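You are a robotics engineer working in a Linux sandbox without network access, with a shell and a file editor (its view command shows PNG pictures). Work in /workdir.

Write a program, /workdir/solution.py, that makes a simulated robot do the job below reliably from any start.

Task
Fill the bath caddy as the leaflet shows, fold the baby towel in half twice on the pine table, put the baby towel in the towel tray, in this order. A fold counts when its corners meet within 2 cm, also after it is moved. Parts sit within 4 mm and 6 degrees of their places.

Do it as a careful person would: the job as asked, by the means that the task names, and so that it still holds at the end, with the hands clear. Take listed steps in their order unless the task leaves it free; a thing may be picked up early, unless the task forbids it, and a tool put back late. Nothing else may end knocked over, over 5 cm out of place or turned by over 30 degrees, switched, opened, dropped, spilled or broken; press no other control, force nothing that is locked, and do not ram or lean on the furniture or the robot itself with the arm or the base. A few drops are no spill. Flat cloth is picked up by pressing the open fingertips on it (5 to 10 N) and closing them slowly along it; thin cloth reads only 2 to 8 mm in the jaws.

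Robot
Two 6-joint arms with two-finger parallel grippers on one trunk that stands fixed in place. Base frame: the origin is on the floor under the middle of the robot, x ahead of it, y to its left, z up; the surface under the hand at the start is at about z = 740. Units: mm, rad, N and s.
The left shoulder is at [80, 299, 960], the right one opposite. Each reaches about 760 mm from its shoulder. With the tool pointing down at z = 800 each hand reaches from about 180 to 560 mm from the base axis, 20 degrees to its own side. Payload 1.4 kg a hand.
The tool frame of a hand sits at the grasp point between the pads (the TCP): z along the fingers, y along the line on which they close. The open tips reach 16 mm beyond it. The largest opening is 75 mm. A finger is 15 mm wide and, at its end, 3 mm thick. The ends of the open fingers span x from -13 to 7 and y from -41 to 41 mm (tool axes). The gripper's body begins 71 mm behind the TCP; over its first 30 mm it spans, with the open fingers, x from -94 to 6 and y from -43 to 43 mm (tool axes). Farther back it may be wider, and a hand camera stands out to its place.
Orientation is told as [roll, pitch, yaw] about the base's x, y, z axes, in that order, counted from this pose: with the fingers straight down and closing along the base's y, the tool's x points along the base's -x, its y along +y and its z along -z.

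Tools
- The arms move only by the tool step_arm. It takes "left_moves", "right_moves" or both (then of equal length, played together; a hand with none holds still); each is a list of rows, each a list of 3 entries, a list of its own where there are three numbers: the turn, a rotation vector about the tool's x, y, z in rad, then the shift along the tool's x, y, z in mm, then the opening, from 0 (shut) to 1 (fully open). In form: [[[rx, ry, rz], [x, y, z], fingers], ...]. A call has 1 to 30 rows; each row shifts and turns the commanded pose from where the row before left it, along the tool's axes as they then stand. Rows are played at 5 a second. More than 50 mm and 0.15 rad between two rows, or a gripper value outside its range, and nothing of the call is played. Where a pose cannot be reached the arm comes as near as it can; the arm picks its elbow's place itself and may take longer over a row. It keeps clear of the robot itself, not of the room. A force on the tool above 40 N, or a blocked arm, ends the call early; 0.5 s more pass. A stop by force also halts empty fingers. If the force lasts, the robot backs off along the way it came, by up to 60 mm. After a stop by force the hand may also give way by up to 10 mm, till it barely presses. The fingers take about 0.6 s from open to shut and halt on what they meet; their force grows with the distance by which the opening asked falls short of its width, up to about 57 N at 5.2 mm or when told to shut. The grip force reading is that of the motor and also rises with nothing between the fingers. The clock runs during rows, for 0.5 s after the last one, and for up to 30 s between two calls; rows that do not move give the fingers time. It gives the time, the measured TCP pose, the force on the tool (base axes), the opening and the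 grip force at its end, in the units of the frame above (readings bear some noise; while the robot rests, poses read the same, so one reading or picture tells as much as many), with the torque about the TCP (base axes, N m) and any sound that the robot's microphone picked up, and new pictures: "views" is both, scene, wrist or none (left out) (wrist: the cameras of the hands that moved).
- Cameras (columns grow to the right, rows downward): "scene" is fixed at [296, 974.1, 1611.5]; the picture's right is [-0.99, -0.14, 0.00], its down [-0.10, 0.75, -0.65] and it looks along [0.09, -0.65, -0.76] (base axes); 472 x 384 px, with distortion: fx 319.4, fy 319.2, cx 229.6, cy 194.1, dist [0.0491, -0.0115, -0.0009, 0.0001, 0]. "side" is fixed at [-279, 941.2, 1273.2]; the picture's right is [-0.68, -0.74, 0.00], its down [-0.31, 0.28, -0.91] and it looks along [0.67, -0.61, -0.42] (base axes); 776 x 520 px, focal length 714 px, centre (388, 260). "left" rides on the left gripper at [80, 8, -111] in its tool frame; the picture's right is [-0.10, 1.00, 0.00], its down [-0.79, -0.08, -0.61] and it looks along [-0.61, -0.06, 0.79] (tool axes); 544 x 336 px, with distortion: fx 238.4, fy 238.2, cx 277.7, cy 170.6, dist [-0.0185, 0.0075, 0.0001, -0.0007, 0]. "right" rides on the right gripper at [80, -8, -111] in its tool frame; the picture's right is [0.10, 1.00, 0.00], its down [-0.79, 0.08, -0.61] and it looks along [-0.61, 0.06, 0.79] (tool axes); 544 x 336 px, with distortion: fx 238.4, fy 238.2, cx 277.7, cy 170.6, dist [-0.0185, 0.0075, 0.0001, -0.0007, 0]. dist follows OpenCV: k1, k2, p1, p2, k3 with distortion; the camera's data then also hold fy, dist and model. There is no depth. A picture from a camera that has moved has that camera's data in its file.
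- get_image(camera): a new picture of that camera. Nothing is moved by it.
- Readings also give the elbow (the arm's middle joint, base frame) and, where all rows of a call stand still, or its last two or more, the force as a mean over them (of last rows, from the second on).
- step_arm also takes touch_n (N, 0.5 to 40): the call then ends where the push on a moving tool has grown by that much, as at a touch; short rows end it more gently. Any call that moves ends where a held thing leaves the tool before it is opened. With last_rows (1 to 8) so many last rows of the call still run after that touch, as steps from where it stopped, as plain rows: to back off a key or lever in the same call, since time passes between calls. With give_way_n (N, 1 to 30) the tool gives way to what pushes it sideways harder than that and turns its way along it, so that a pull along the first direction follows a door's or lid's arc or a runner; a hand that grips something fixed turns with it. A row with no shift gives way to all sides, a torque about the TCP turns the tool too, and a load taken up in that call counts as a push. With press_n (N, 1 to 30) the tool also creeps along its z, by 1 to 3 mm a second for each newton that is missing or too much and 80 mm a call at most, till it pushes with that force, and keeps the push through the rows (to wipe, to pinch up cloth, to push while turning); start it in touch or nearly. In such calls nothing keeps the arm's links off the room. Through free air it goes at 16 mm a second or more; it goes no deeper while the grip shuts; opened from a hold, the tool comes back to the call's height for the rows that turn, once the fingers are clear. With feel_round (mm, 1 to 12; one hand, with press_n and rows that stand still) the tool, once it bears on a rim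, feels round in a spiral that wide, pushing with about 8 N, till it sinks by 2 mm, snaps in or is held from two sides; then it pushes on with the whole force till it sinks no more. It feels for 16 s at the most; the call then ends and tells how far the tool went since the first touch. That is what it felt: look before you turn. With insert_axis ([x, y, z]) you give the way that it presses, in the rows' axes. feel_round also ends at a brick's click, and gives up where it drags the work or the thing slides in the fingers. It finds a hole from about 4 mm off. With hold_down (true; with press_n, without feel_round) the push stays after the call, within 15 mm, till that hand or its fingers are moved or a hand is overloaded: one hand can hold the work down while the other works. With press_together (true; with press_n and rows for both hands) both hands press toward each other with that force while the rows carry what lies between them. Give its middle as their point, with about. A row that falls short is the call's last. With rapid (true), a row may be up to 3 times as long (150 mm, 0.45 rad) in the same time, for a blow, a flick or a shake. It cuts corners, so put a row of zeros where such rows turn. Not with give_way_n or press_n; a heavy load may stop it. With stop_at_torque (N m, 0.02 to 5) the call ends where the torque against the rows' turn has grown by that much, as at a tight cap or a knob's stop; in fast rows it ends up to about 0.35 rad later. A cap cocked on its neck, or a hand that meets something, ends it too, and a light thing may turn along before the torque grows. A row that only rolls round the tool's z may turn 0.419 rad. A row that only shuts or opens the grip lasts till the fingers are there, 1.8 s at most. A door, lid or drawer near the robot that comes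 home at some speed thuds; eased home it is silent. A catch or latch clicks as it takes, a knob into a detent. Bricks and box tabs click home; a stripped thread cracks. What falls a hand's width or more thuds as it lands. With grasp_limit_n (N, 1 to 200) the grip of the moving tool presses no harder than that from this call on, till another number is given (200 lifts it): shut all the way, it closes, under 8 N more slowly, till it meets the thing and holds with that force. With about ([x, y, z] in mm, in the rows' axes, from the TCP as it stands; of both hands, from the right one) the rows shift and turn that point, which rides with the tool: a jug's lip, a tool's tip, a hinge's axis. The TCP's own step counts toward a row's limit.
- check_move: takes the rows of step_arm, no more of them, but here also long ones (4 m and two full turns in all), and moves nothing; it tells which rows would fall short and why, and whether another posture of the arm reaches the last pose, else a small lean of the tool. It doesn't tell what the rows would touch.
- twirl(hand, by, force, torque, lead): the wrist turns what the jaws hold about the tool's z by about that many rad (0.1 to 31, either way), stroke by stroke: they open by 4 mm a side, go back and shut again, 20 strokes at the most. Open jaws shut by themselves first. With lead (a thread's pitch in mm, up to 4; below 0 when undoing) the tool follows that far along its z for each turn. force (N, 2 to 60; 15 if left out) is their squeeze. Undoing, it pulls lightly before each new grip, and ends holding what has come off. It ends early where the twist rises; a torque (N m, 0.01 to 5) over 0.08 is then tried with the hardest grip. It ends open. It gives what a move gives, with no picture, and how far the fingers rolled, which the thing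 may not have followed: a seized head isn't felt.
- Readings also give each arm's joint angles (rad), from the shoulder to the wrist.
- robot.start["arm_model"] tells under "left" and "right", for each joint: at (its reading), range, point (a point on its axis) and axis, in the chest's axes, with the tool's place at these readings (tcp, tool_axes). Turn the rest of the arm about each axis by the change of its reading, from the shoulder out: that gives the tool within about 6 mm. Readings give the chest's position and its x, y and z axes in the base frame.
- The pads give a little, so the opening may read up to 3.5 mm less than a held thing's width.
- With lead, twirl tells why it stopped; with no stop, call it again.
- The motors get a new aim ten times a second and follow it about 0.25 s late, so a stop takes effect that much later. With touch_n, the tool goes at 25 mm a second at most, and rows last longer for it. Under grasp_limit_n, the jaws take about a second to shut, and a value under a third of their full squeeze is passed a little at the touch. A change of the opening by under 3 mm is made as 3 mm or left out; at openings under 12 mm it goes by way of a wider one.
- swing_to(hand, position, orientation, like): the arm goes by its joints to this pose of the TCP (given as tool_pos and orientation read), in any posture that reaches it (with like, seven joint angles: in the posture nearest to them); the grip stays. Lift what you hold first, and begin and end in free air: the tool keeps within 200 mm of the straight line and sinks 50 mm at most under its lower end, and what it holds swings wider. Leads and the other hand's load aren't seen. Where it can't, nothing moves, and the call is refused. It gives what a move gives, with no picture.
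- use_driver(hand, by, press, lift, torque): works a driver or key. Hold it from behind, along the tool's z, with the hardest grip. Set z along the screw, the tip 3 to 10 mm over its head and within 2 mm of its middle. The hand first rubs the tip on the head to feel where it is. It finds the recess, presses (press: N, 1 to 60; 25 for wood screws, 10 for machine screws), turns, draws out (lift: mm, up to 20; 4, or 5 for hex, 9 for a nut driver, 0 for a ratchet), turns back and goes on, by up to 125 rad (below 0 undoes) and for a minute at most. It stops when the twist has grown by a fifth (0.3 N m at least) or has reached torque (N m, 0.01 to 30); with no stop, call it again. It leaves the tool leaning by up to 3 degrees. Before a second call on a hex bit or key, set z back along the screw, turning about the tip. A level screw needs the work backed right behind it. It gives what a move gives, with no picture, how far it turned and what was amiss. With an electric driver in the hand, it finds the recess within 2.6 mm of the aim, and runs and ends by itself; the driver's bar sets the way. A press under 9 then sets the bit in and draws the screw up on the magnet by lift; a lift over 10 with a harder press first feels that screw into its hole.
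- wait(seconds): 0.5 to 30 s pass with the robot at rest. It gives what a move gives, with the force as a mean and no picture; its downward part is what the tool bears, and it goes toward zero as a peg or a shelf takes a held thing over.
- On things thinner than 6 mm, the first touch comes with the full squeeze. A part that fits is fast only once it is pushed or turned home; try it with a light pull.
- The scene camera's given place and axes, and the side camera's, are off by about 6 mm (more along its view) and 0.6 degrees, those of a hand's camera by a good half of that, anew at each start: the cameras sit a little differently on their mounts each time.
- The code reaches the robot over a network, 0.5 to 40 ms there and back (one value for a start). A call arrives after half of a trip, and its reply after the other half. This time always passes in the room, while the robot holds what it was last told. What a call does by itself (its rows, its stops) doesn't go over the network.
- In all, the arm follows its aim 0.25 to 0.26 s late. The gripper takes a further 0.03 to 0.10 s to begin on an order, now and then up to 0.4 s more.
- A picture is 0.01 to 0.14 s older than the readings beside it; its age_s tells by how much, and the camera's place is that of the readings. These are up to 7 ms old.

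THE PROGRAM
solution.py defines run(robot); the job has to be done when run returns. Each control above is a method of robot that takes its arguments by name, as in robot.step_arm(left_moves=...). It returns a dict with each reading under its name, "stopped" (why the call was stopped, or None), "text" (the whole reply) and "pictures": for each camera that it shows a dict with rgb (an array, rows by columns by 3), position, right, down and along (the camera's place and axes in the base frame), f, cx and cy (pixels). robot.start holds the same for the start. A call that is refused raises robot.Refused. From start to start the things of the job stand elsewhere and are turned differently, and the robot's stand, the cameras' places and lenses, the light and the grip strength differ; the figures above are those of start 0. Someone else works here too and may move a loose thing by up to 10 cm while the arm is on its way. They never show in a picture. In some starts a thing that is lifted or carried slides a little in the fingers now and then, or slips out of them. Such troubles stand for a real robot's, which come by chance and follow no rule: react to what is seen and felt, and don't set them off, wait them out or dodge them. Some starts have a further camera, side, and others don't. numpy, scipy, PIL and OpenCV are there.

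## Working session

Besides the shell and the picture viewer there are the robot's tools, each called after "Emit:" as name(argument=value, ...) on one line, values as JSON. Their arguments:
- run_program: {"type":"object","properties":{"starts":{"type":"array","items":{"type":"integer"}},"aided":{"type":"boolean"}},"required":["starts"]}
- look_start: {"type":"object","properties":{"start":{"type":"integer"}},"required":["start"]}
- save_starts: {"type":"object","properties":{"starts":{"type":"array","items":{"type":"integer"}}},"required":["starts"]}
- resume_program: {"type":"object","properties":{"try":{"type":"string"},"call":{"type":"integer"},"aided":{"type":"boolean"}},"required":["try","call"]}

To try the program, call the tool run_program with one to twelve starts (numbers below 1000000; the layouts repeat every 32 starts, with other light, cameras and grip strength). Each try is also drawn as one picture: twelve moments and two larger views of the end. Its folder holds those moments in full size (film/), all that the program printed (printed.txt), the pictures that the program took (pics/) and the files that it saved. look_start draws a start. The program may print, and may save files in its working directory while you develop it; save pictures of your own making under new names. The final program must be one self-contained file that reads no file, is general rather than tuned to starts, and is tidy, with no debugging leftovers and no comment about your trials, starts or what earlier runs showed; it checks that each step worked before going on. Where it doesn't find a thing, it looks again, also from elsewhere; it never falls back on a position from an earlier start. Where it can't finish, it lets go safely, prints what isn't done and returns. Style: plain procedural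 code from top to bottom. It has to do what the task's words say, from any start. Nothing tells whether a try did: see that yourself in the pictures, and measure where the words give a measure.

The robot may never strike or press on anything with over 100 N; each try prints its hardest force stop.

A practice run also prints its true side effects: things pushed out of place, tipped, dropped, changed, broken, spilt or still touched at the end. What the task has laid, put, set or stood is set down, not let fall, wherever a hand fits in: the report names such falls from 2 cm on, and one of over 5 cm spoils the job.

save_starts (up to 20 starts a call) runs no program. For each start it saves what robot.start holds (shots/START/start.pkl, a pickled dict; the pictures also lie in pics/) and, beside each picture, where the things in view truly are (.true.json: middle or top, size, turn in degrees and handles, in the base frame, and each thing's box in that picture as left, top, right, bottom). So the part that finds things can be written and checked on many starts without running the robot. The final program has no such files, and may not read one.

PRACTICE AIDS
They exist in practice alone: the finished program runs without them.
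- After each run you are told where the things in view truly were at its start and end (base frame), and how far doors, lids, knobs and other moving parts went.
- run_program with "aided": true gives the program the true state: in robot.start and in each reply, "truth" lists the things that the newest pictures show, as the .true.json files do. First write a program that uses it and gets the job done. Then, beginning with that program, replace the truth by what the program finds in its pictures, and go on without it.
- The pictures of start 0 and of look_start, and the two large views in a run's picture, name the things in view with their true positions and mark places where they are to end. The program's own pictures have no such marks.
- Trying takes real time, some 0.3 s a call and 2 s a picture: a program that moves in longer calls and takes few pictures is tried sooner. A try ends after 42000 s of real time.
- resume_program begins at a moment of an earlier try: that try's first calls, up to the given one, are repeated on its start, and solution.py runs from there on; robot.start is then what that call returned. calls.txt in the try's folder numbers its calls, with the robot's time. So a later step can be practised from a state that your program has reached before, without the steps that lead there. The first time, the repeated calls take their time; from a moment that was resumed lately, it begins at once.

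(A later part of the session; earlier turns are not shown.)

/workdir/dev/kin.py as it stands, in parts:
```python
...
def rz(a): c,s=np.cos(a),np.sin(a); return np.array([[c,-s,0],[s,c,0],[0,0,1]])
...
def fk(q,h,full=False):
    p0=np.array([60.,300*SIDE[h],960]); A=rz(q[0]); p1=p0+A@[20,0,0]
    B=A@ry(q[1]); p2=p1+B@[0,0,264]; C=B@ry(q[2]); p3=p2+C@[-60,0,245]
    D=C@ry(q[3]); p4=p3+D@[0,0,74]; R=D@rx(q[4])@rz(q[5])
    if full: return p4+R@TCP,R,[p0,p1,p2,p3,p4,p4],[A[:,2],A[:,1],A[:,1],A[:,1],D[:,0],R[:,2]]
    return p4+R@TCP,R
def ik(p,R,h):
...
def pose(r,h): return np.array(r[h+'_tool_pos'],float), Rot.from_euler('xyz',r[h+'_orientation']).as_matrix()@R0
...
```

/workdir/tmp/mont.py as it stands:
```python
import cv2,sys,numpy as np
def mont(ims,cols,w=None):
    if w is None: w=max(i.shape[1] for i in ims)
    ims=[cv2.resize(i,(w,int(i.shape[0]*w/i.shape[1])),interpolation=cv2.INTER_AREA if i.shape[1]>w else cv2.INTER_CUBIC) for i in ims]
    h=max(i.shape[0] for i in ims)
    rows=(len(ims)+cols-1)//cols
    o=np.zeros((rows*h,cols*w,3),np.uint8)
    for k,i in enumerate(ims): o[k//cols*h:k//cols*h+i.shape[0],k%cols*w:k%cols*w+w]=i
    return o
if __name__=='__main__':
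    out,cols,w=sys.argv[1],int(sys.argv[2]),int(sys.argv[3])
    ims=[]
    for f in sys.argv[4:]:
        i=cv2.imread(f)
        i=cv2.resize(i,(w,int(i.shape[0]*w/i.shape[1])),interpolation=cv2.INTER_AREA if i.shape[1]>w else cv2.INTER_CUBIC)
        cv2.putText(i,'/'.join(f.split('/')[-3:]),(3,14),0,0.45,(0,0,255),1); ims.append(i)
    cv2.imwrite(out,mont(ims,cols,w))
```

Emit:
run_program(starts=[0,9,11], aided=true)

```text
start 0: the program ran to its end; ended at 132 s after 61 calls; force stops 0; side effects: none; picture: runs/006_start0/film.png
truly, at the start (base frame, mm): bath caddy middle [535.0, 350.0, 760.0], turned -96.0 degrees; bath foam bottle middle [329.0, 742.0, 802.0], turned -82.0 degrees; shampoo bottle middle [398.0, 497.0, 799.0], turned 45.0 degrees; body milk bottle middle [586.0, 595.0, 794.0], turned -105.0 degrees; massage oil bottle middle [407.0, 654.0, 789.0], turned -15.0 degrees; caddy divider middle [275.0, 595.0, 769.0], turned -67.0 degrees; caddy divider middle [296.0, 547.0, 769.0], turned -67.0 degrees; baby soap middle [467.0, 604.0, 752.0], turned -3.0 degrees; cream jar middle [325.0, 388.0, 763.0], turned 55.0 degrees; little duck middle [311.0, 294.0, 764.0], turned -144.0 degrees; baby hairbrush middle [286.0, 206.0, 805.0], turned -85.0 degrees; bath thermometer middle [348.0, 215.0, 797.0], turned -85.0 degrees; baby towel middle [433.0, 47.0, 745.0], its own corners [[263.0, 175.0, 743.0], [266.0, -84.0, 743.0], [602.0, -59.0, 743.0], [602.0, 167.0, 743.0]], 95% lying open; pine table top [595.0, 200.0, 740.0], turned -90.0 degrees; towel tray top [487.0, -239.0, 744.0], turned -77.0 degrees; brush block middle [317.0, 212.0, 756.0], turned -85.0 degrees
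truly, at the end (base frame, mm): bath caddy middle [535.0, 350.0, 760.0], turned -96.0 degrees; bath foam bottle middle [329.0, 742.0, 802.0], turned -82.0 degrees; shampoo bottle middle [398.0, 497.0, 799.0], turned 45.0 degrees; body milk bottle middle [586.0, 595.0, 794.0], turned -105.0 degrees; massage oil bottle middle [407.0, 654.0, 789.0], turned -15.0 degrees; caddy divider middle [275.0, 595.0, 769.0], turned -67.0 degrees; caddy divider middle [296.0, 547.0, 769.0], turned -67.0 degrees; baby soap middle [467.0, 604.0, 752.0], turned -3.0 degrees; cream jar middle [325.0, 388.0, 763.0], turned 55.0 degrees; little duck middle [311.0, 294.0, 764.0], turned -144.0 degrees; baby hairbrush middle [286.0, 206.0, 805.0], turned -85.0 degrees; bath thermometer middle [348.0, 215.0, 797.0], turned -85.0 degrees; baby towel middle [433.0, 47.0, 745.0], its own corners [[263.0, 175.0, 743.0], [266.0, -84.0, 743.0], [602.0, -59.0, 743.0], [602.0, 167.0, 743.0]], 95% lying open; pine table top [595.0, 200.0, 740.0], turned -90.0 degrees; towel tray top [487.0, -239.0, 744.0], turned -77.0 degrees; brush block middle [317.0, 212.0, 756.0], turned -85.0 degrees
[-0.9 -2.6 -4.8 -0.1  2.8 -0.9]
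[-4.1  3.8 -0.9 -5.6 -7.7  0.3]
[-1.8 -9.9  3.8 -2.5  3.9  4.1]
[  0.2  -9.9  15.  -11.    1.1   5. ]
[-1.  10.   0.5 -5.2  1.   3.6]
[-0.5  8.4  1.4 -3.5  1.1 -5.9]
[ 1.9 -7.4 11.1 -8.5  1.5 -0.6]
[-0.2  5.3 -2.5 -3.  -1.  -1.5]
[  1.7   4.8   4.1 -15.    0.5  -1.2]
[ -1.8  12.5   6.7 -13.7  -3.6  -6.6]
[  0.8   2.9   7.4 -11.2   4.2   2.8]
[ -0.8   3.3   5.7 -14.2   1.7  -1.8]
[  1.8  -7.3  12.4 -13.4  -0.6   1.8]
[  2.9  19.4   1.8 -12.4   6.8   4. ]
[ 0.9 -2.6 -2.2 -8.1  4.2  2.1]
[  1.   -3.9  12.2 -12.6   3.7  -0.5]
[ 1.8  3.3  2.5 -6.2  4.8  1.7]
[ -0.4  -3.2   5.9 -12.1   1.8  -1.1]
[ 1.   1.5  7.  -6.7  1.3  2.8]
[ 2.   4.7 -1.2 -5.1  1.1  1.9]

start 9: the program ran to its end; ended at 134 s after 61 calls; force stops 0; side effects: none; picture: runs/006_start9/film.png
truly, at the start (base frame, mm): bath caddy middle [472.0, 343.0, 760.0], turned 91.0 degrees; bath foam bottle middle [541.0, 531.0, 802.0], turned 93.0 degrees; shampoo bottle middle [327.0, 718.0, 799.0], turned 21.0 degrees; body milk bottle middle [541.0, 587.0, 794.0], turned -12.0 degrees; massage oil bottle middle [227.0, 472.0, 789.0], turned -21.0 degrees; caddy divider middle [291.0, 609.0, 769.0], turned -74.0 degrees; caddy divider middle [305.0, 559.0, 769.0], turned -74.0 degrees; baby soap middle [277.0, 318.0, 752.0], turned 53.0 degrees; cream jar middle [317.0, 424.0, 763.0], turned 111.0 degrees; little duck middle [402.0, 662.0, 764.0], turned -44.0 degrees; baby hairbrush middle [291.0, 219.0, 805.0], turned -95.0 degrees; bath thermometer middle [353.0, 217.0, 797.0], turned -95.0 degrees; baby towel middle [441.0, 36.0, 745.0], its own corners [[271.0, 164.0, 743.0], [274.0, -95.0, 743.0], [610.0, -70.0, 743.0], [610.0, 156.0, 743.0]], 95% lying open; pine table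 top [595.0, 200.0, 740.0], turned -90.0 degrees; towel tray top [494.0, -277.0, 744.0], turned -69.0 degrees; brush block middle [323.0, 219.0, 756.0], turned -95.0 degrees
truly, at the end (base frame, mm): bath caddy middle [472.0, 343.0, 760.0], turned 91.0 degrees; bath foam bottle middle [541.0, 531.0, 802.0], turned 93.0 degrees; shampoo bottle middle [327.0, 718.0, 799.0], turned 21.0 degrees; body milk bottle middle [541.0, 587.0, 794.0], turned -12.0 degrees; massage oil bottle middle [227.0, 472.0, 789.0], turned -21.0 degrees; caddy divider middle [291.0, 609.0, 769.0], turned -74.0 degrees; caddy divider middle [305.0, 559.0, 769.0], turned -74.0 degrees; baby soap middle [277.0, 318.0, 752.0], turned 53.0 degrees; cream jar middle [317.0, 424.0, 763.0], turned 111.0 degrees; little duck middle [402.0, 662.0, 764.0], turned -44.0 degrees; baby hairbrush middle [291.0, 219.0, 805.0], turned -95.0 degrees; bath thermometer middle [353.0, 217.0, 797.0], turned -95.0 degrees; baby towel middle [441.0, 36.0, 745.0], its own corners [[271.0, 164.0, 743.0], [274.0, -95.0, 743.0], [610.0, -70.0, 743.0], [610.0, 156.0, 743.0]], 95% lying open; pine table top [595.0, 200.0, 740.0], turned -90.0 degrees; towel tray top [494.0, -277.0, 744.0], turned -69.0 degrees; brush block middle [323.0, 219.0, 756.0], turned -95.0 degrees
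[ -3.2 -10.4   0.6   3.1  -0.2  -4.4]
[ 2.6  5.8 -0.  -9.1  1.7 -3.4]
[-5.9 15.9 -0.2 -7.8 -8.2 -4.2]
[ 0.9 -4.1 -8.8  6.2 -2.4 -4.1]
[-2.   5.1  0.3 -2.4  3.7 -0.3]
[-2.8 -4.3  4.9 -5.9 -0.5  0.4]
[-1.3 -6.2  4.1 -3.5  3.2  3. ]
[-2.9  3.3  0.9 -9.6  1.6  7. ]
[-1.7  7.5 -1.  -6.2  2.8  2.9]
[ 2.7  3.1  0.3 -2.4  5.4  9.4]
[-3.7  4.1 -0.7 -7.9 -0.1  3.1]
[ -3.4 -10.8  13.5  -8.7   1.2   2.3]
[ 0.2 -5.3 16.3 -8.6 -0.4 -0.3]
[ 0.3 -9.4 12.8 -8.1  2.5  3.9]
[  0.3 -12.5  12.5  -9.8   1.    3.5]
[ 0.3 -1.8  2.9 -7.3 -1.   3.6]
[ 0.8 -9.   7.8 -7.4  1.6  3.8]
[ -2.3  -8.9  15.7 -12.3  -0.9   4.9]
[ -1.   -7.7  10.9 -11.2   1.4   2. ]
[  0.2 -10.6  17.4   0.4   3.5   2.8]

start 11: the program ran to its end; ended at 125 s after 61 calls; force stops 0; side effects: none; picture: runs/006_start11/film.png
truly, at the start (base frame, mm): bath caddy middle [606.0, 350.0, 760.0], turned -90.0 degrees; bath foam bottle middle [449.0, 554.0, 802.0], turned 113.0 degrees; shampoo bottle middle [614.0, 670.0, 799.0], turned -124.0 degrees; body milk bottle middle [303.0, 633.0, 794.0], turned 131.0 degrees; massage oil bottle middle [478.0, 221.0, 789.0], turned -81.0 degrees; caddy divider middle [321.0, 496.0, 769.0], turned -61.0 degrees; caddy divider middle [346.0, 451.0, 769.0], turned -61.0 degrees; baby soap middle [550.0, 559.0, 752.0], turned 12.0 degrees; cream jar middle [345.0, 342.0, 763.0], turned -174.0 degrees; little duck middle [487.0, 451.0, 764.0], turned 87.0 degrees; baby hairbrush middle [330.0, 195.0, 805.0], turned -91.0 degrees; bath thermometer middle [392.0, 197.0, 797.0], turned -91.0 degrees; baby towel middle [428.0, 9.0, 745.0], its own corners [[259.0, 138.0, 743.0], [260.0, -122.0, 743.0], [596.0, -98.0, 743.0], [597.0, 128.0, 743.0]], 94%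 lying open; pine table top [645.0, 150.0, 740.0], turned -90.0 degrees; towel tray top [526.0, -322.0, 744.0], turned -116.0 degrees; slotted block middle [333.0, 474.0, 750.0], turned -61.0 degrees
truly, at the end (base frame, mm): bath caddy middle [606.0, 350.0, 760.0], turned -90.0 degrees; bath foam bottle middle [449.0, 554.0, 802.0], turned 113.0 degrees; shampoo bottle middle [614.0, 670.0, 799.0], turned -124.0 degrees; body milk bottle middle [303.0, 633.0, 794.0], turned 131.0 degrees; massage oil bottle middle [478.0, 221.0, 789.0], turned -81.0 degrees; caddy divider middle [321.0, 496.0, 769.0], turned -61.0 degrees; caddy divider middle [346.0, 451.0, 769.0], turned -61.0 degrees; baby soap middle [550.0, 559.0, 752.0], turned 12.0 degrees; cream jar middle [345.0, 342.0, 763.0], turned -174.0 degrees; little duck middle [487.0, 451.0, 764.0], turned 87.0 degrees; baby hairbrush middle [330.0, 195.0, 805.0], turned -91.0 degrees; bath thermometer middle [392.0, 197.0, 797.0], turned -91.0 degrees; baby towel middle [428.0, 9.0, 745.0], its own corners [[259.0, 138.0, 743.0], [260.0, -122.0, 743.0], [596.0, -98.0, 743.0], [597.0, 128.0, 743.0]], 94% lying open; pine table top [645.0, 150.0, 740.0], turned -90.0 degrees; towel tray top [526.0, -322.0, 744.0], turned -116.0 degrees; brush block middle [361.0, 197.0, 756.0], turned -91.0 degrees
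[-0.5 -0.8  1.4  0.5  6.7  3.6]
[-0.4  5.5 -3.9 -4.2  1.2  0.7]
[-0.5  4.  -4.8  4.4  0.1 -0.6]
[ 4.1  3.4 -2.1 -8.7  4.9  6. ]
[-1.2  4.5 -3.2 -5.8  3.4  3. ]
[ -4.7   9.9 -18.3  10.4  -1.3  -4. ]
[ 2.9  2.9  4.5 -5.   6.6 -0. ]
[-0.4  3.7  0.7 -3.1  2.2  3.7]
[-1.1  0.4  3.4 -2.7  4.6  5.5]
[-0.7  2.1 -9.   0.7  4.3  8.1]
[ 0.6 -3.1  9.8 -7.5  6.3  6.1]
[  4.5   1.2   5.6 -12.8   8.9   3.9]
[ 0.5  4.3 -2.   0.8  7.9  4.5]
[ 1.2  6.4 -7.5 -5.1  7.4  3.4]
[ 5.5  2.2 -7.   1.3 10.9 11.1]
[  1.7  -6.    3.9 -12.5  10.2   4.9]
[ 6.9  8.5 -9.5  2.3 14.2  7.1]
[ 2.  -4.5  4.6 -4.   9.6  7.8]
[-1.4  4.6  6.3 -3.4  1.7  2.8]
[-0.6 11.  -7.7 -7.1  6.2  5.9]
```

```bash
cd /workdir; cat > dev/cam0.py <<'E'
import numpy as np,cv2,pickle,sys
sys.path.insert(0,'/workdir/dev');sys.path.insert(0,'/workdir/tmp')
from kin import *
from mont import mont
def K(p): return np.array([[p['f'],0,p['cx']],[0,p.get('fy',p['f']),p['cy']],[0,0,1.]])
def D(p): return np.array(p.get('dist',np.zeros(5)),float)
def campose(p):
    R=np.array([p['right'],p['down'],p['along']]).T
    u,_,v=np.linalg.svd(R); return np.array(p['position'],float),u@v
def proj(X,p,c,R):
    Y=(np.asarray(X,float).reshape(-1,3)-c)@R; x=Y[:,:2]/Y[:,2:]; d=D(p); r2=(x*x).sum(1)
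    k=1+d[0]*r2+d[1]*r2*r2
    u=x[:,0]*k+2*d[2]*x[:,0]*x[:,1]+d[3]*(r2+2*x[:,0]**2); v=x[:,1]*k+d[2]*(r2+2*x[:,1]**2)+2*d[3]*x[:,0]*x[:,1]
    return np.c_[u*p['f']+p['cx'],v*p.get('fy',p['f'])+p['cy']]
def bgr(p): return np.ascontiguousarray(p['rgb'][...,::-1])
def rectify(p,c,R,o,yaw,z,w,h,s):
    gx,gy=np.meshgrid((np.arange(int(w*s))+.5)/s-w/2,h/2-(np.arange(int(h*s))+.5)/s)
    X=np.c_[gx.ravel(),gy.ravel(),0*gx.ravel()]@rz(yaw).T+[o[0],o[1],z]
    uv=proj(X,p,c,R).astype('f4').reshape(*gx.shape,2)
    return cv2.remap(bgr(p),uv[...,0],uv[...,1],cv2.INTER_CUBIC)
E
python3 - <<'E'
import sys; sys.path.insert(0,'/workdir/dev')
from cam0 import *
st,L=pickle.load(open('/workdir/runs/006_start0/log.pkl','rb'))
cv2.imwrite('/workdir/tmp/a.png',mont([rectify(r['pictures']['left'],*campose(r['pictures']['left']),(535,350),np.radians(-96),780,340,220,.9) for q,r in L[:24]],6))
for s in (0,9,11):
  st,L=pickle.load(open(f'/workdir/runs/006_start{s}/log.pkl','rb'))
  for q,r in L[:2]:
    p,R=pose(r,'left');c,Rc=campose(r['pictures']['left']);print((R.T@(c-p)).round(2),(R.T@Rc).round(4).tolist())
E
```

```text
[  79.92    8.56 -110.8 ] [[-0.0981, -0.787, -0.6091], [0.9952, -0.0772, -0.0605], [0.0006, -0.6121, 0.7908]]
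[  80.02    8.5  -110.92] [[-0.0977, -0.7865, -0.6098], [0.9952, -0.0771, -0.06], [0.0001, -0.6127, 0.7903]]
[  79.92    8.44 -110.5 ] [[-0.0988, -0.7884, -0.6072], [0.9951, -0.0777, -0.061], [0.0009, -0.6103, 0.7922]]
[  79.96    8.53 -111.05] [[-0.098, -0.7887, -0.6069], [0.9952, -0.0771, -0.0605], [0.0009, -0.6099, 0.7925]]
[  80.04    8.06 -110.57] [[-0.0965, -0.7859, -0.6108], [0.9953, -0.0757, -0.0598], [0.0008, -0.6138, 0.7895]]
[  79.73    8.29 -110.74] [[-0.0972, -0.7865, -0.6099], [0.9953, -0.0765, -0.06], [0.0006, -0.6129, 0.7902]]
```

View /workdir/tmp/a.png

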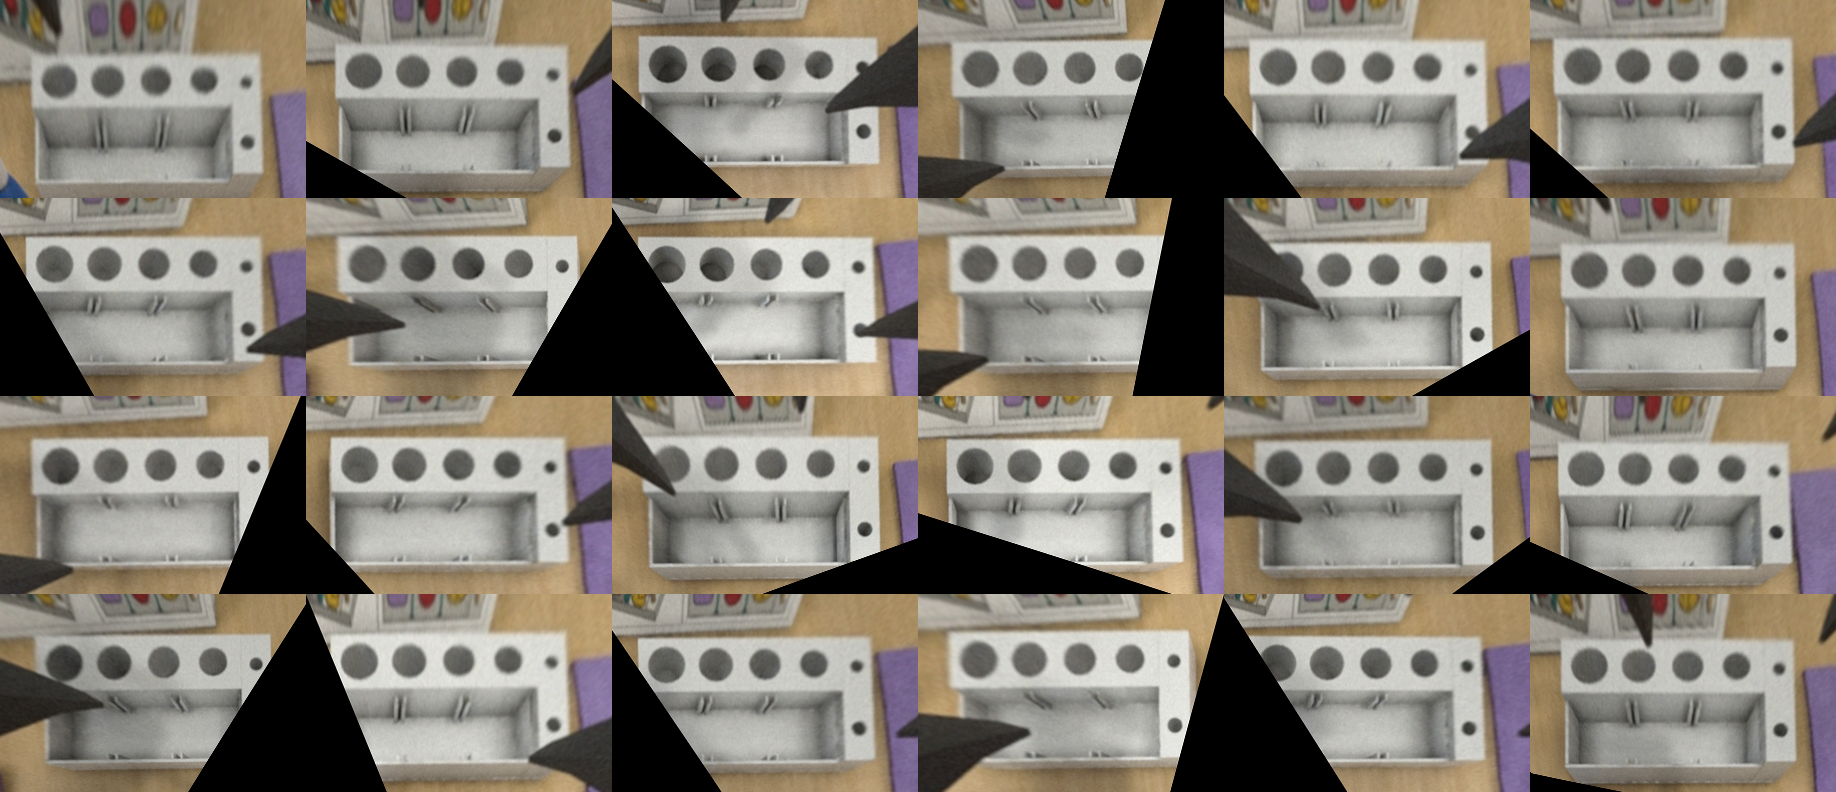

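```bash
cd /workdir; python3 - <<'E'
import sys; sys.path.insert(0,'/workdir/dev')
from cam0 import *
st,L=pickle.load(open('/workdir/runs/006_start9/log.pkl','rb'))
d=[np.linalg.norm(r['pictures']['left']['position']-np.array([472,343,780])) for q,r in L]
o=np.argsort(d)[:6];print(o,np.array(d)[o])
cv2.imwrite('/workdir/tmp/a.png',mont([rectify(L[k][1]['pictures']['left'],*campose(L[k][1]['pictures']['left']),(472,343),np.radians(91),780,300,180,3) for k in o],2))
E
```

```text
[21  3  2 15 34  9] [256.63142832 262.93993611 263.30408276 267.310026   270.57948924
 271.01560841]
```

View /workdir/tmp/a.png

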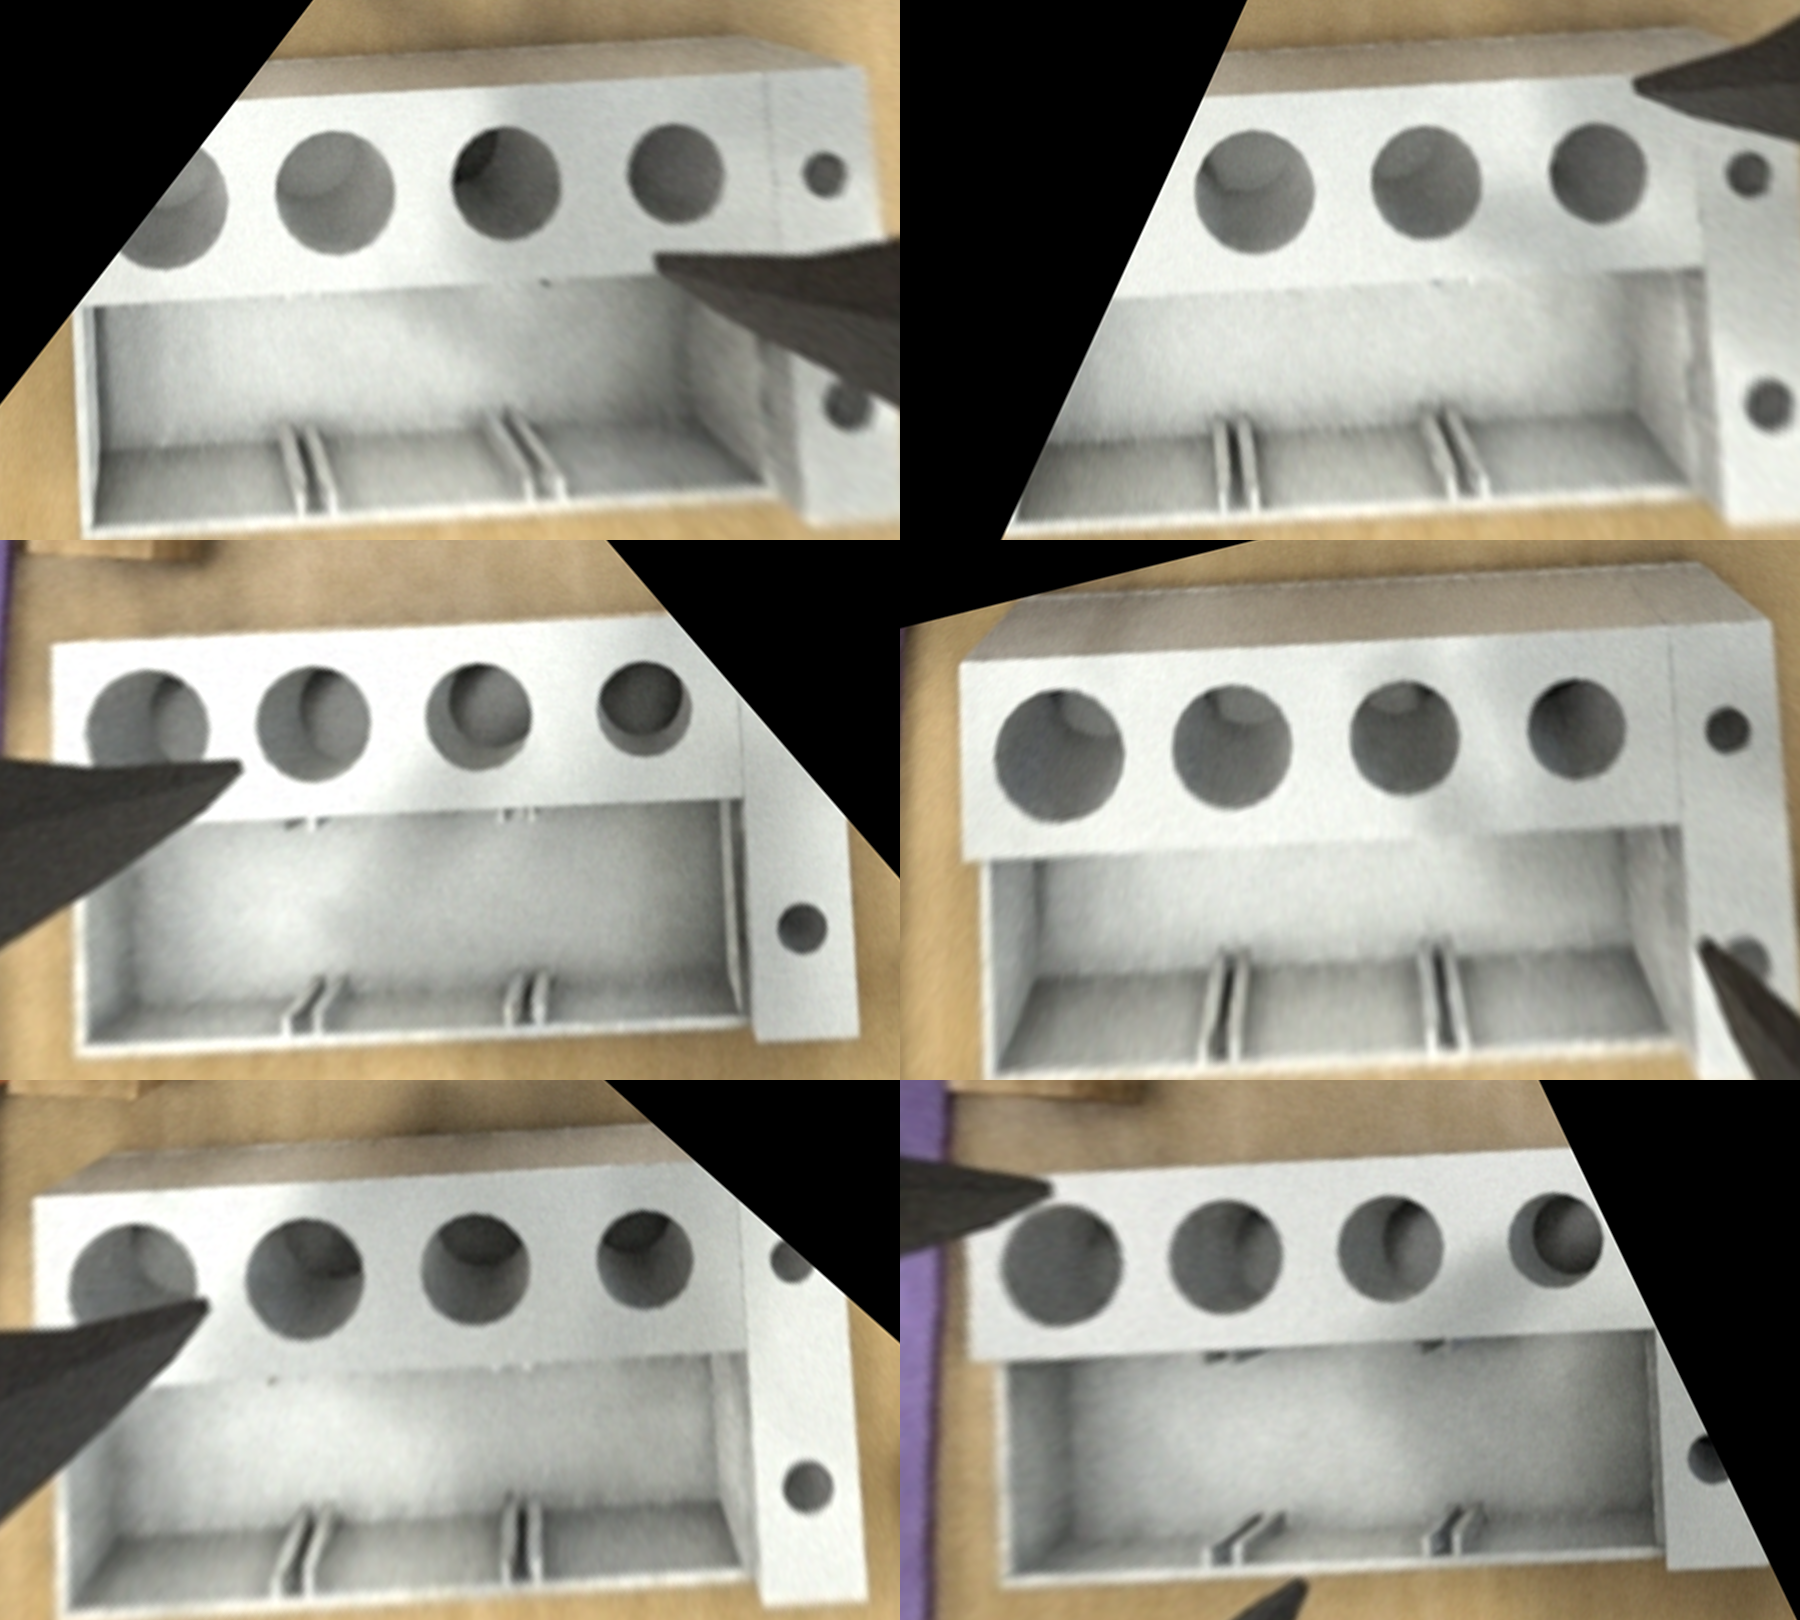

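```bash
cd /workdir; cat > dev/cadfit.py <<'E'
from cam0 import *
from scipy.optimize import least_squares
from scipy.ndimage import map_coordinates
np.set_printoptions(precision=2,suppress=True,linewidth=200)
PAR=dict(h0=-99.,h1=-42,h2=15,h3=72,hy=39,r0=21,r1=19.5,r2=18,r3=16,s0x=119,s0y=39,s0r=7.3,s1x=119,s1y=-37,s1r=8,
 xl=-133.,xr=133.,yb=71.,yf=-71.,yi=7.,xs=101,tz=30,txl=-131,tyf=-71)
def model(P):
    X=[];N=[];F=[];G=[]
    def circ(x,y,r,n,g):
        for a in np.arange(n)*2*np.pi/n:
            X.append([x+r*np.cos(a),y+r*np.sin(a),40]);N.append([np.cos(a),np.sin(a),0]);F.append([0,0,0]);G.append(g)
    def line(a,b,n,nb,f,g):
        for t in np.linspace(.06,.94,n):
            X.append(np.array(a)*(1-t)+np.array(b)*t);N.append(nb);F.append(f);G.append(g)
    for k in range(4): circ(P[f'h{k}'],P['hy'],P[f'r{k}'],24,k)
    for k in range(2): circ(P[f's{k}x'],P[f's{k}y'],P[f's{k}r'],12,4+k)
    xl,xr,yb,yf,yi,xs,tz=[P[k] for k in 'xl xr yb yf yi xs tz'.split()]
    line([xl,yb,40],[xr,yb,40],40,[0,-1,0],[0,1,0],6)
    line([xr,yf,40],[xr,yb,40],24,[-1,0,0],[1,0,0],7)
    line([xl,yi,40],[xl,yb,40],10,[1,0,0],[-1,0,0],8)
    line([xs,yf,40],[xr,yf,40],5,[0,1,0],[0,-1,0],9)
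    line([xl+10,yi,40],[xs-8,yi,40],30,[0,1,0],[0,-1,0],10)
    line([xs,yf,40],[xs,yi,40],12,[1,0,0],[-1,0,0],11)
    line([P['txl'],P['tyf'],tz],[xs-8,P['tyf'],tz],36,[0,1,0],[0,-1,0],12)
    line([P['txl'],P['tyf'],tz],[P['txl'],yi-12,tz],10,[1,0,0],[-1,0,0],13)
    return np.array(X,float),np.array(N,float),np.array(F,float),np.array(G)
def fingers(p):
    v=cv2.GaussianBlur(p['rgb'].max(2),(5,5),0); m=(v<75).astype('u1')
    m=cv2.morphologyEx(m,cv2.MORPH_OPEN,np.ones((3,3)))
    n,l=cv2.connectedComponents(m); k=np.bincount(l[-30:,200:400].ravel())[1:].argmax()+1
    return cv2.dilate((l==k).astype('u1'),np.ones((11,11)))>0
def measure(p,c,R,M,rng,fm):
    X,N,F,G=M
    im=cv2.GaussianBlur(p['rgb'].min(2).astype('f4'),(0,0),.7)
    uv=proj(X,p,c,R);T=np.cross(N,[0,0,1]);t=proj(X+.2*T,p,c,R)-uv;t/=np.linalg.norm(t,axis=1)[:,None]
    n=np.c_[-t[:,1],t[:,0]];n*=np.sign(((proj(X+.2*N,p,c,R)-uv)*n).sum(1))[:,None]
    s=np.arange(-rng-1,rng+1.01,.25)
    prof=sum(map_coordinates(im,(uv[:,None]+s[None,:,None]*n[:,None]+k*t[:,None]).transpose(2,0,1)[::-1],order=1) for k in(-1,0,1))/3
    g=prof[:,8:]-prof[:,:-8];ss=s[4:-4];k=np.clip(g.argmax(1),1,len(ss)-2);i=np.arange(len(k))
    a,b,cc=g[i,k-1],g[i,k],g[i,k+1];off=ss[k]+.25*np.clip((a-cc)/(2*(a-2*b+cc)-1e-6),-1,1)
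    ok=(b>14)&(k>1)&(k<len(ss)-2)&(uv[:,0]>6)&(uv[:,0]<537)&(uv[:,1]>6)&(uv[:,1]<330)
    ok&=~fm[np.clip(uv[:,1],0,335).astype(int),np.clip(uv[:,0],0,543).astype(int)]
    ok&=(((c-X)*F).sum(1)<=0)|(G<12)
    return ok,uv+off[:,None]*n,n
def upd(c,R,x): return c+x[:3],Rot.from_rotvec(x[3:6]*1e-3).as_matrix()@R
def fit(p,c,R,M,rngs=(10,6,4,2,2)):
    fm=fingers(p)
    for rng in rngs:
        ok,t,n=measure(p,c,R,M,rng,fm)
        f=lambda x:np.r_[((proj(M[0][ok],p,*upd(c,R,x))-t[ok])*n[ok]).sum(1),x*.003*rng]
        o=least_squares(f,np.zeros(6),loss='cauchy',f_scale=rng/5);c,R=upd(c,R,o.x)
    return c,R,ok,t,n,o.fun[:-6]
def coarse(p,c,R):
    im=rectify(p,c,R,(0,0),0,40,360,240,.5).min(2).astype('f4')
    best=None
    for a in np.radians([-4,-2,0,2,4]):
        t=np.zeros((90,150),'f4')+.45
        tr=lambda x,y:(np.array([x,y])@rz(a)[:2,:2].T*[.5,-.5]+[75,45])
        cv2.fillPoly(t,[np.int32([tr(*v)*16 for v in[(-133,71),(133,71),(133,-71),(-133,-71)]])],.8,8,4)
        cv2.fillPoly(t,[np.int32([tr(*v)*16 for v in[(-133,71),(133,71),(133,-71),(100,-71),(100,7),(-133,7)]])],1,8,4)
        for x,y,r in[(-99,39,21),(-42,39,19),(15,39,18),(72,39,16),(119,39,7),(119,-37,8)]: cv2.circle(t,tuple(np.int32(tr(x,y)*16)),r*8,.4,-1,8,4)
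        im2=np.maximum(im,90)
        m=cv2.matchTemplate(im2,t,cv2.TM_CCOEFF_NORMED);_,v,_,l=cv2.minMaxLoc(m)
        if best is None or v>best[0]: best=v,a,np.array([(l[0]-15)*2,-(l[1]-15)*2,0])
    v,a,d=best
    return rz(-a)@(c-d),rz(-a)@R
if __name__=='__main__':
    data=[]
    M=model(PAR)
    for s in (0,9,11):
        st,L=pickle.load(open(f'/workdir/runs/006_start{s}/log.pkl','rb'))
        T=[t for t in st['truth'] if t['name']=='bath caddy'][0];o=np.r_[T['centre'][:2],740];A=rz(np.radians(T['yaw']))
        for qc,r in L:
            p=r['pictures']['left'];c,R=campose(p);c,R=coarse(p,A.T@(c-o),A.T@R)
            c,R,ok,t,n,res=fit(p,c,R,M)
            data.append(dict(s=s,p=p,c=c,R=R,r=r,qc=qc,o=o,A=A))
    keys=[k for k in PAR if k not in('xl','xr','yb')]
    for it in range(4):
        M=model(PAR);dM=[]
        for k in keys:
            P=dict(PAR);P[k]+=.1;dM.append(model(P)[0])
        H=np.eye(len(keys))*.01;b=np.zeros(len(keys));st=[]
        for d in data:
            p=d['p'];c,R,ok,t,n,res=fit(p,d['c'],d['R'],M,(4,2));d.update(c=c,R=R,n=ok.sum(),inl=(abs(res)<.6).mean(),res=res,ok=ok);st.append(d['inl'])
            if d['inl']<.6: continue
            f=lambda X,c,R:((proj(X[ok],p,c,R)-t[ok])*n[ok]).sum(1)
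            r0=f(M[0],c,R);w=1/np.sqrt(1+(r0/.6)**2)
            Jc=np.array([(f(M[0],*upd(c,R,e*.01))-r0)/.01 for e in np.eye(6)]).T*w[:,None]
            Jp=np.array([(f(X,c,R)-r0)/.1 for X in dM]).T*w[:,None]
            Q=Jp-Jc@np.linalg.lstsq(Jc,Jp,rcond=None)[0];H+=Q.T@Q;b+=Q.T@(r0*w)
        x=-np.linalg.solve(H,b)
        for k,v in zip(keys,x): PAR[k]+=v
        print({k:round(float(v),2) for k,v in PAR.items()},np.percentile(st,[5,25,50]))
    G=M[3]
    for g in range(14):
        r=np.concatenate([d['res'][G[d['ok']]==g] for d in data]);print(g,len(r),np.percentile(r,[16,50,84]))
    pickle.dump((PAR,data),open('/workdir/tmp/cad.pkl','wb'))
E
cd dev; time python3 cadfit.py
```

```text
{'h0': -100.55, 'h1': -44.32, 'h2': 11.97, 'h3': 68.38, 'hy': 39.7, 'r0': 20.76, 'r1': 19.28, 'r2': 17.83, 'r3': 15.88, 's0x': 116.79, 's0y': 37.26, 's0r': 6.79, 's1x': 116.63, 's1y': -35.77, 's1r': 7.8, 'xl': -133.0, 'xr': 133.0, 'yb': 71.0, 'yf': -71.26, 'yi': 8.39, 'xs': 98.94, 'tz': 32.18, 'txl': -132.31, 'tyf': -71.17} [0.59 0.67 0.77]
{'h0': -100.88, 'h1': -44.92, 'h2': 11.09, 'h3': 67.13, 'hy': 39.9, 'r0': 20.67, 'r1': 19.19, 'r2': 17.74, 'r3': 15.77, 's0x': 115.98, 's0y': 36.96, 's0r': 6.86, 's1x': 115.95, 's1y': -35.14, 's1r': 7.83, 'xl': -133.0, 'xr': 133.0, 'yb': 71.0, 'yf': -71.1, 'yi': 8.83, 'xs': 98.57, 'tz': 32.78, 'txl': -132.67, 'tyf': -70.75} [0.55 0.71 0.95]
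{'h0': -100.92, 'h1': -45.01, 'h2': 10.92, 'h3': 66.86, 'hy': 39.96, 'r0': 20.65, 'r1': 19.17, 'r2': 17.71, 'r3': 15.73, 's0x': 115.83, 's0y': 36.95, 's0r': 6.91, 's1x': 115.86, 's1y': -34.95, 's1r': 7.92, 'xl': -133.0, 'xr': 133.0, 'yb': 71.0, 'yf': -70.96, 'yi': 8.96, 'xs': 98.64, 'tz': 33.01, 'txl': -132.66, 'tyf': -70.44} [0.56 0.69 0.99]
{'h0': -100.92, 'h1': -45.02, 'h2': 10.9, 'h3': 66.82, 'hy': 39.97, 'r0': 20.65, 'r1': 19.16, 'r2': 17.7, 'r3': 15.72, 's0x': 115.8, 's0y': 36.95, 's0r': 6.92, 's1x': 115.85, 's1y': -34.92, 's1r': 7.95, 'xl': -133.0, 'xr': 133.0, 'yb': 71.0, 'yf': -70.95, 'yi': 8.97, 'xs': 98.67, 'tz': 33.04, 'txl': -132.66, 'tyf': -70.41} [0.54 0.72 1.  ]
0 2052 [-0.17  0.03  0.2 ]
1 2398 [-0.16  0.02  0.2 ]
2 2440 [-0.17  0.02  0.21]
3 2301 [-0.17  0.04  0.25]
4 829 [-0.23  0.07  0.28]
5 888 [-0.21  0.03  0.23]
6 3773 [-0.13  0.01  0.17]
7 1850 [-0.1   0.01  0.14]
8 693 [-0.14  0.    0.16]
9 381 [-0.13 -0.    0.16]
10 2297 [-0.17  0.02  0.17]
11 991 [-0.18 -0.01  0.19]
12 1420 [-0.11 -0.    0.12]
13 587 [-0.12  0.02  0.14]
real	0m27.418s
user	0m26.894s
sys	0m0.687s
```

```bash
cd /workdir
cd dev; cat > errfit.py <<'E'
from cadfit import *
PAR,data=pickle.load(open('/workdir/tmp/cad.pkl','rb'))
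CP=np.array([80,8.4,-110.8]);CR=np.array([[-0.0977,-0.787,-0.609],[0.9952,-0.077,-0.0603],[0.0005,-0.612,0.7908]]);u,_,v=np.linalg.svd(CR);CR=u@v
def grav(q):
    p,R,P,A=fk(q,'left',True)
    ms=[(1.0,(P[1]+P[2])/2,1),(1.0,(P[2]+P[3])/2,2),(.4,(P[3]+P[4])/2,3),(.9,P[4]+R@[0,0,60],5)]
    return np.array([sum(m*9.81e-3*np.cross(x-P[j],[0,0,-1])@A[j] for m,x,k in ms if k>=j) for j in range(6)])
for s in (0,9,11):
    ds=[d for d in data if d['s']==s and d['inl']>.9];print('start',s,len(ds))
    E=[]
    for d in ds:
        d['q']=ik(*pose(d['r'],'left'),'left');d['g']=grav(d['q'])
        c=d['A']@d['c']+d['o'];R=d['A']@d['R'];Rt=R@CR.T;pt=c-Rt@CP;d['pt'],d['Rt']=pt,Rt
        p0,Ra=pose(d['r'],'left');d['dq']=(ik(pt,Rt,'left')-d['q'])*1e3
        E.append(np.r_[pt-p0,np.degrees(Rot.from_matrix(Rt@Ra.T).as_rotvec()),d['dq']])
    E=np.array(E);print('mean',E.mean(0),'\nstd ',E.std(0))
    def res(x,mode):
        out=[]
        for d in ds:
            e=d['qc']-d['q']
            q=d['q']+1e-3*(x[:6]+(mode>0)*x[15:21]*d['g']+(mode>1)*x[21:27]*e/.02+(mode>2)*x[27:33]*np.tanh(d['g']/.03))
            p,R=fk(q,'left');c=p+R@(CP+x[6:9]);Rc=R@Rot.from_rotvec(x[9:12]*1e-3).as_matrix()@CR
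            A=rz(x[14]*1e-3)@d['A'];ct=A@d['c']+d['o']+[x[12],x[13],0];Rt=A@d['R']
            dr=Rot.from_matrix(Rt@Rc.T).as_rotvec()
            look=-A@d['c']
            out.append(np.r_[ct-c+np.cross(dr,look),dr*200])
        return np.r_[np.ravel(out),x[:6]*.01,x[6:9]*.1,x[9:12]*.05,x[12:14],x[14]*.1,x[15:]*.01]
    for mode in range(4):
        o=least_squares(res,np.zeros(33),args=(mode,));r=o.fun[:-33].reshape(-1,6)
        print(mode,'rms',r.std(0),'\n   off',o.x[:6],'mount',o.x[6:12],'cad',o.x[12:15],'\n   g',o.x[15:21],'e',o.x[21:27],'sg',o.x[27:33])
E
python3 errfit.py
```

```text
start 0 40
mean [  0.38  -2.69   1.71  -0.68  -0.78  -0.7   -0.25 -11.71   9.85  -9.07  17.69   7.29] 
std  [ 1.55  1.83  1.57  0.33  0.46  0.18  4.44 14.56 25.2  17.26  4.93  5.4 ]
0 rms [0.58 0.84 0.57 0.54 0.5  0.58] 
   off [ 7.38 -3.88  5.79 -6.5  24.15 10.86] mount [-1.96 -3.61 -0.46 -9.22 -4.15  2.16] cad [0.88 0.03 2.87] 
   g [0. 0. 0. 0. 0. 0.] e [0. 0. 0. 0. 0. 0.] sg [0. 0. 0. 0. 0. 0.]
1 rms [0.58 0.77 0.47 0.53 0.48 0.57] 
   off [  7.52 -15.42  31.75  -7.67  23.67  10.13] mount [-1.99 -3.53  0.83 -8.79 -3.98  2.09] cad [ 0.08 -0.07  3.77] 
   g [ 0.    0.78 -4.86 10.52  0.97  0.  ] e [0. 0. 0. 0. 0. 0.] sg [0. 0. 0. 0. 0. 0.]
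2 rms [0.39 0.5  0.24 0.33 0.41 0.31] 
   off [  8.72 -13.27   9.92  -7.36  23.91  10.49] mount [-1.74 -3.87 -0.09 -8.96 -4.31  2.28] cad [ 0.22 -0.06  3.76] 
   g [ 0.    0.99 -0.59  4.6  -0.78 -0.  ] e [-6.46 -1.08 -0.6  -1.01 -1.89 -2.57] sg [0. 0. 0. 0. 0. 0.]
3 rms [0.37 0.5  0.24 0.33 0.41 0.32] 
   off [  8.74  -6.43   5.21 -18.94  23.91  10.45] mount [-1.74 -3.89 -0.12 -8.98 -4.34  2.29] cad [ 0.24 -0.06  3.82] 
   g [ 0.    0.96 -0.71  4.13 -1.14  0.  ] e [-6.46 -1.06 -0.58 -1.01 -1.88 -2.59] sg [-0.   -6.43  5.21 11.74  0.02  0.  ]
start 9 40
mean [ -4.26  -2.54  -1.58   0.18   2.27  -2.78  -8.41  19.45 -21.97  45.11   1.06  42.81] 
std  [ 1.57  3.67  3.15  0.54  0.48  0.2  11.05  9.56 19.15 12.65  3.52  9.85]
0 rms [1.01 0.96 0.68 0.51 0.64 0.54] 
   off [-7.41 -8.82 17.83 31.68  3.17 41.83] mount [ 3.63 -1.37 -2.95 -0.6   3.39  2.47] cad [-9.82 -1.   -0.8 ] 
   g [0. 0. 0. 0. 0. 0.] e [0. 0. 0. 0. 0. 0.] sg [0. 0. 0. 0. 0. 0.]
1 rms [0.86 0.94 0.53 0.54 0.66 0.56] 
   off [-7.78 14.76 -0.42 41.16  2.32 42.86] mount [ 4.07 -1.22 -0.39 -0.2   2.84  2.46] cad [-5.75 -0.55 -2.13] 
   g [ -0.    -1.77  -1.47   6.67 -12.71   0.  ] e [0. 0. 0. 0. 0. 0.] sg [0. 0. 0. 0. 0. 0.]
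2 rms [0.73 0.61 0.36 0.38 0.58 0.29] 
   off [ -6.98  15.33 -29.11  41.51   2.62  43.33] mount [ 4.2  -1.63 -1.2  -0.83  2.55  2.68] cad [-5.51 -0.54 -1.55] 
   g [  0.    -1.27   4.43  -1.02 -13.05  -0.  ] e [-7.13 -1.7  -0.75 -1.12 -1.61 -2.07] sg [0. 0. 0. 0. 0. 0.]
3 rms [0.67 0.61 0.37 0.39 0.59 0.29] 
   off [ -6.94   8.19 -14.24  40.35   2.54  43.52] mount [ 4.19 -1.65 -1.25 -0.79  2.39  2.7 ] cad [-5.44 -0.53 -1.68] 
   g [ -0.    -1.37   4.25  -2.74 -15.82  -0.  ] e [-7.16 -1.59 -0.66 -1.16 -1.64 -2.06] sg [  0.     8.2  -14.24   1.78   0.32   0.  ]
start 11 9
mean [  -5.02   -1.2    -4.16    1.8     5.36   -3.1   -13.25   73.4  -118.29  135.7   -23.63   50.92] 
std  [ 1.25  5.12  2.75  0.53  0.41  0.23 11.2   5.85  8.08  6.03  5.07  8.99]
0 rms [1.4  2.28 0.75 0.65 0.51 0.82] 
   off [ -16.41   70.73 -124.32  142.93  -19.94   52.86] mount [ 5.26  1.58  2.05 -3.3   0.71  1.51] cad [-2.   -0.06 -6.66] 
   g [0. 0. 0. 0. 0. 0.] e [0. 0. 0. 0. 0. 0.] sg [0. 0. 0. 0. 0. 0.]
1 rms [0.92 2.19 0.57 0.57 0.32 0.9 ] 
   off [-16.7   78.49  34.35 112.1  -25.61  48.74] mount [ 5.74  0.85  2.26  3.95 -0.4   1.72] cad [-1.21 -0.05 -3.23] 
   g [  0.    -0.   -35.53  82.03 -25.65   0.  ] e [0. 0. 0. 0. 0. 0.] sg [0. 0. 0. 0. 0. 0.]
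2 rms [0.8  1.15 0.5  0.52 0.26 0.58] 
   off [-18.11  91.71  24.8  108.38 -29.7   39.61] mount [ 5.98  0.47  0.78  4.78 -0.95  1.55] cad [-0.9  -0.15  3.6 ] 
   g [ -0.    -0.23 -34.86  91.18 -31.56   0.  ] e [-11.42  -4.23  -1.58  -1.32  -1.04  -2.45] sg [0. 0. 0. 0. 0. 0.]
3 rms [0.8  1.   0.5  0.54 0.26 0.58] 
   off [-17.66  47.21  15.3   55.31 -31.07  41.39] mount [ 6.04  0.49  0.94  4.4  -1.86  1.62] cad [-0.83 -0.11  2.15] 
   g [   0.     -0.37  -36.47   90.14 -110.25    0.  ] e [-13.3   -4.75  -1.77  -1.45  -4.51  -2.21] sg [-0.   47.21 15.3  55.31  6.1   0.  ]
```

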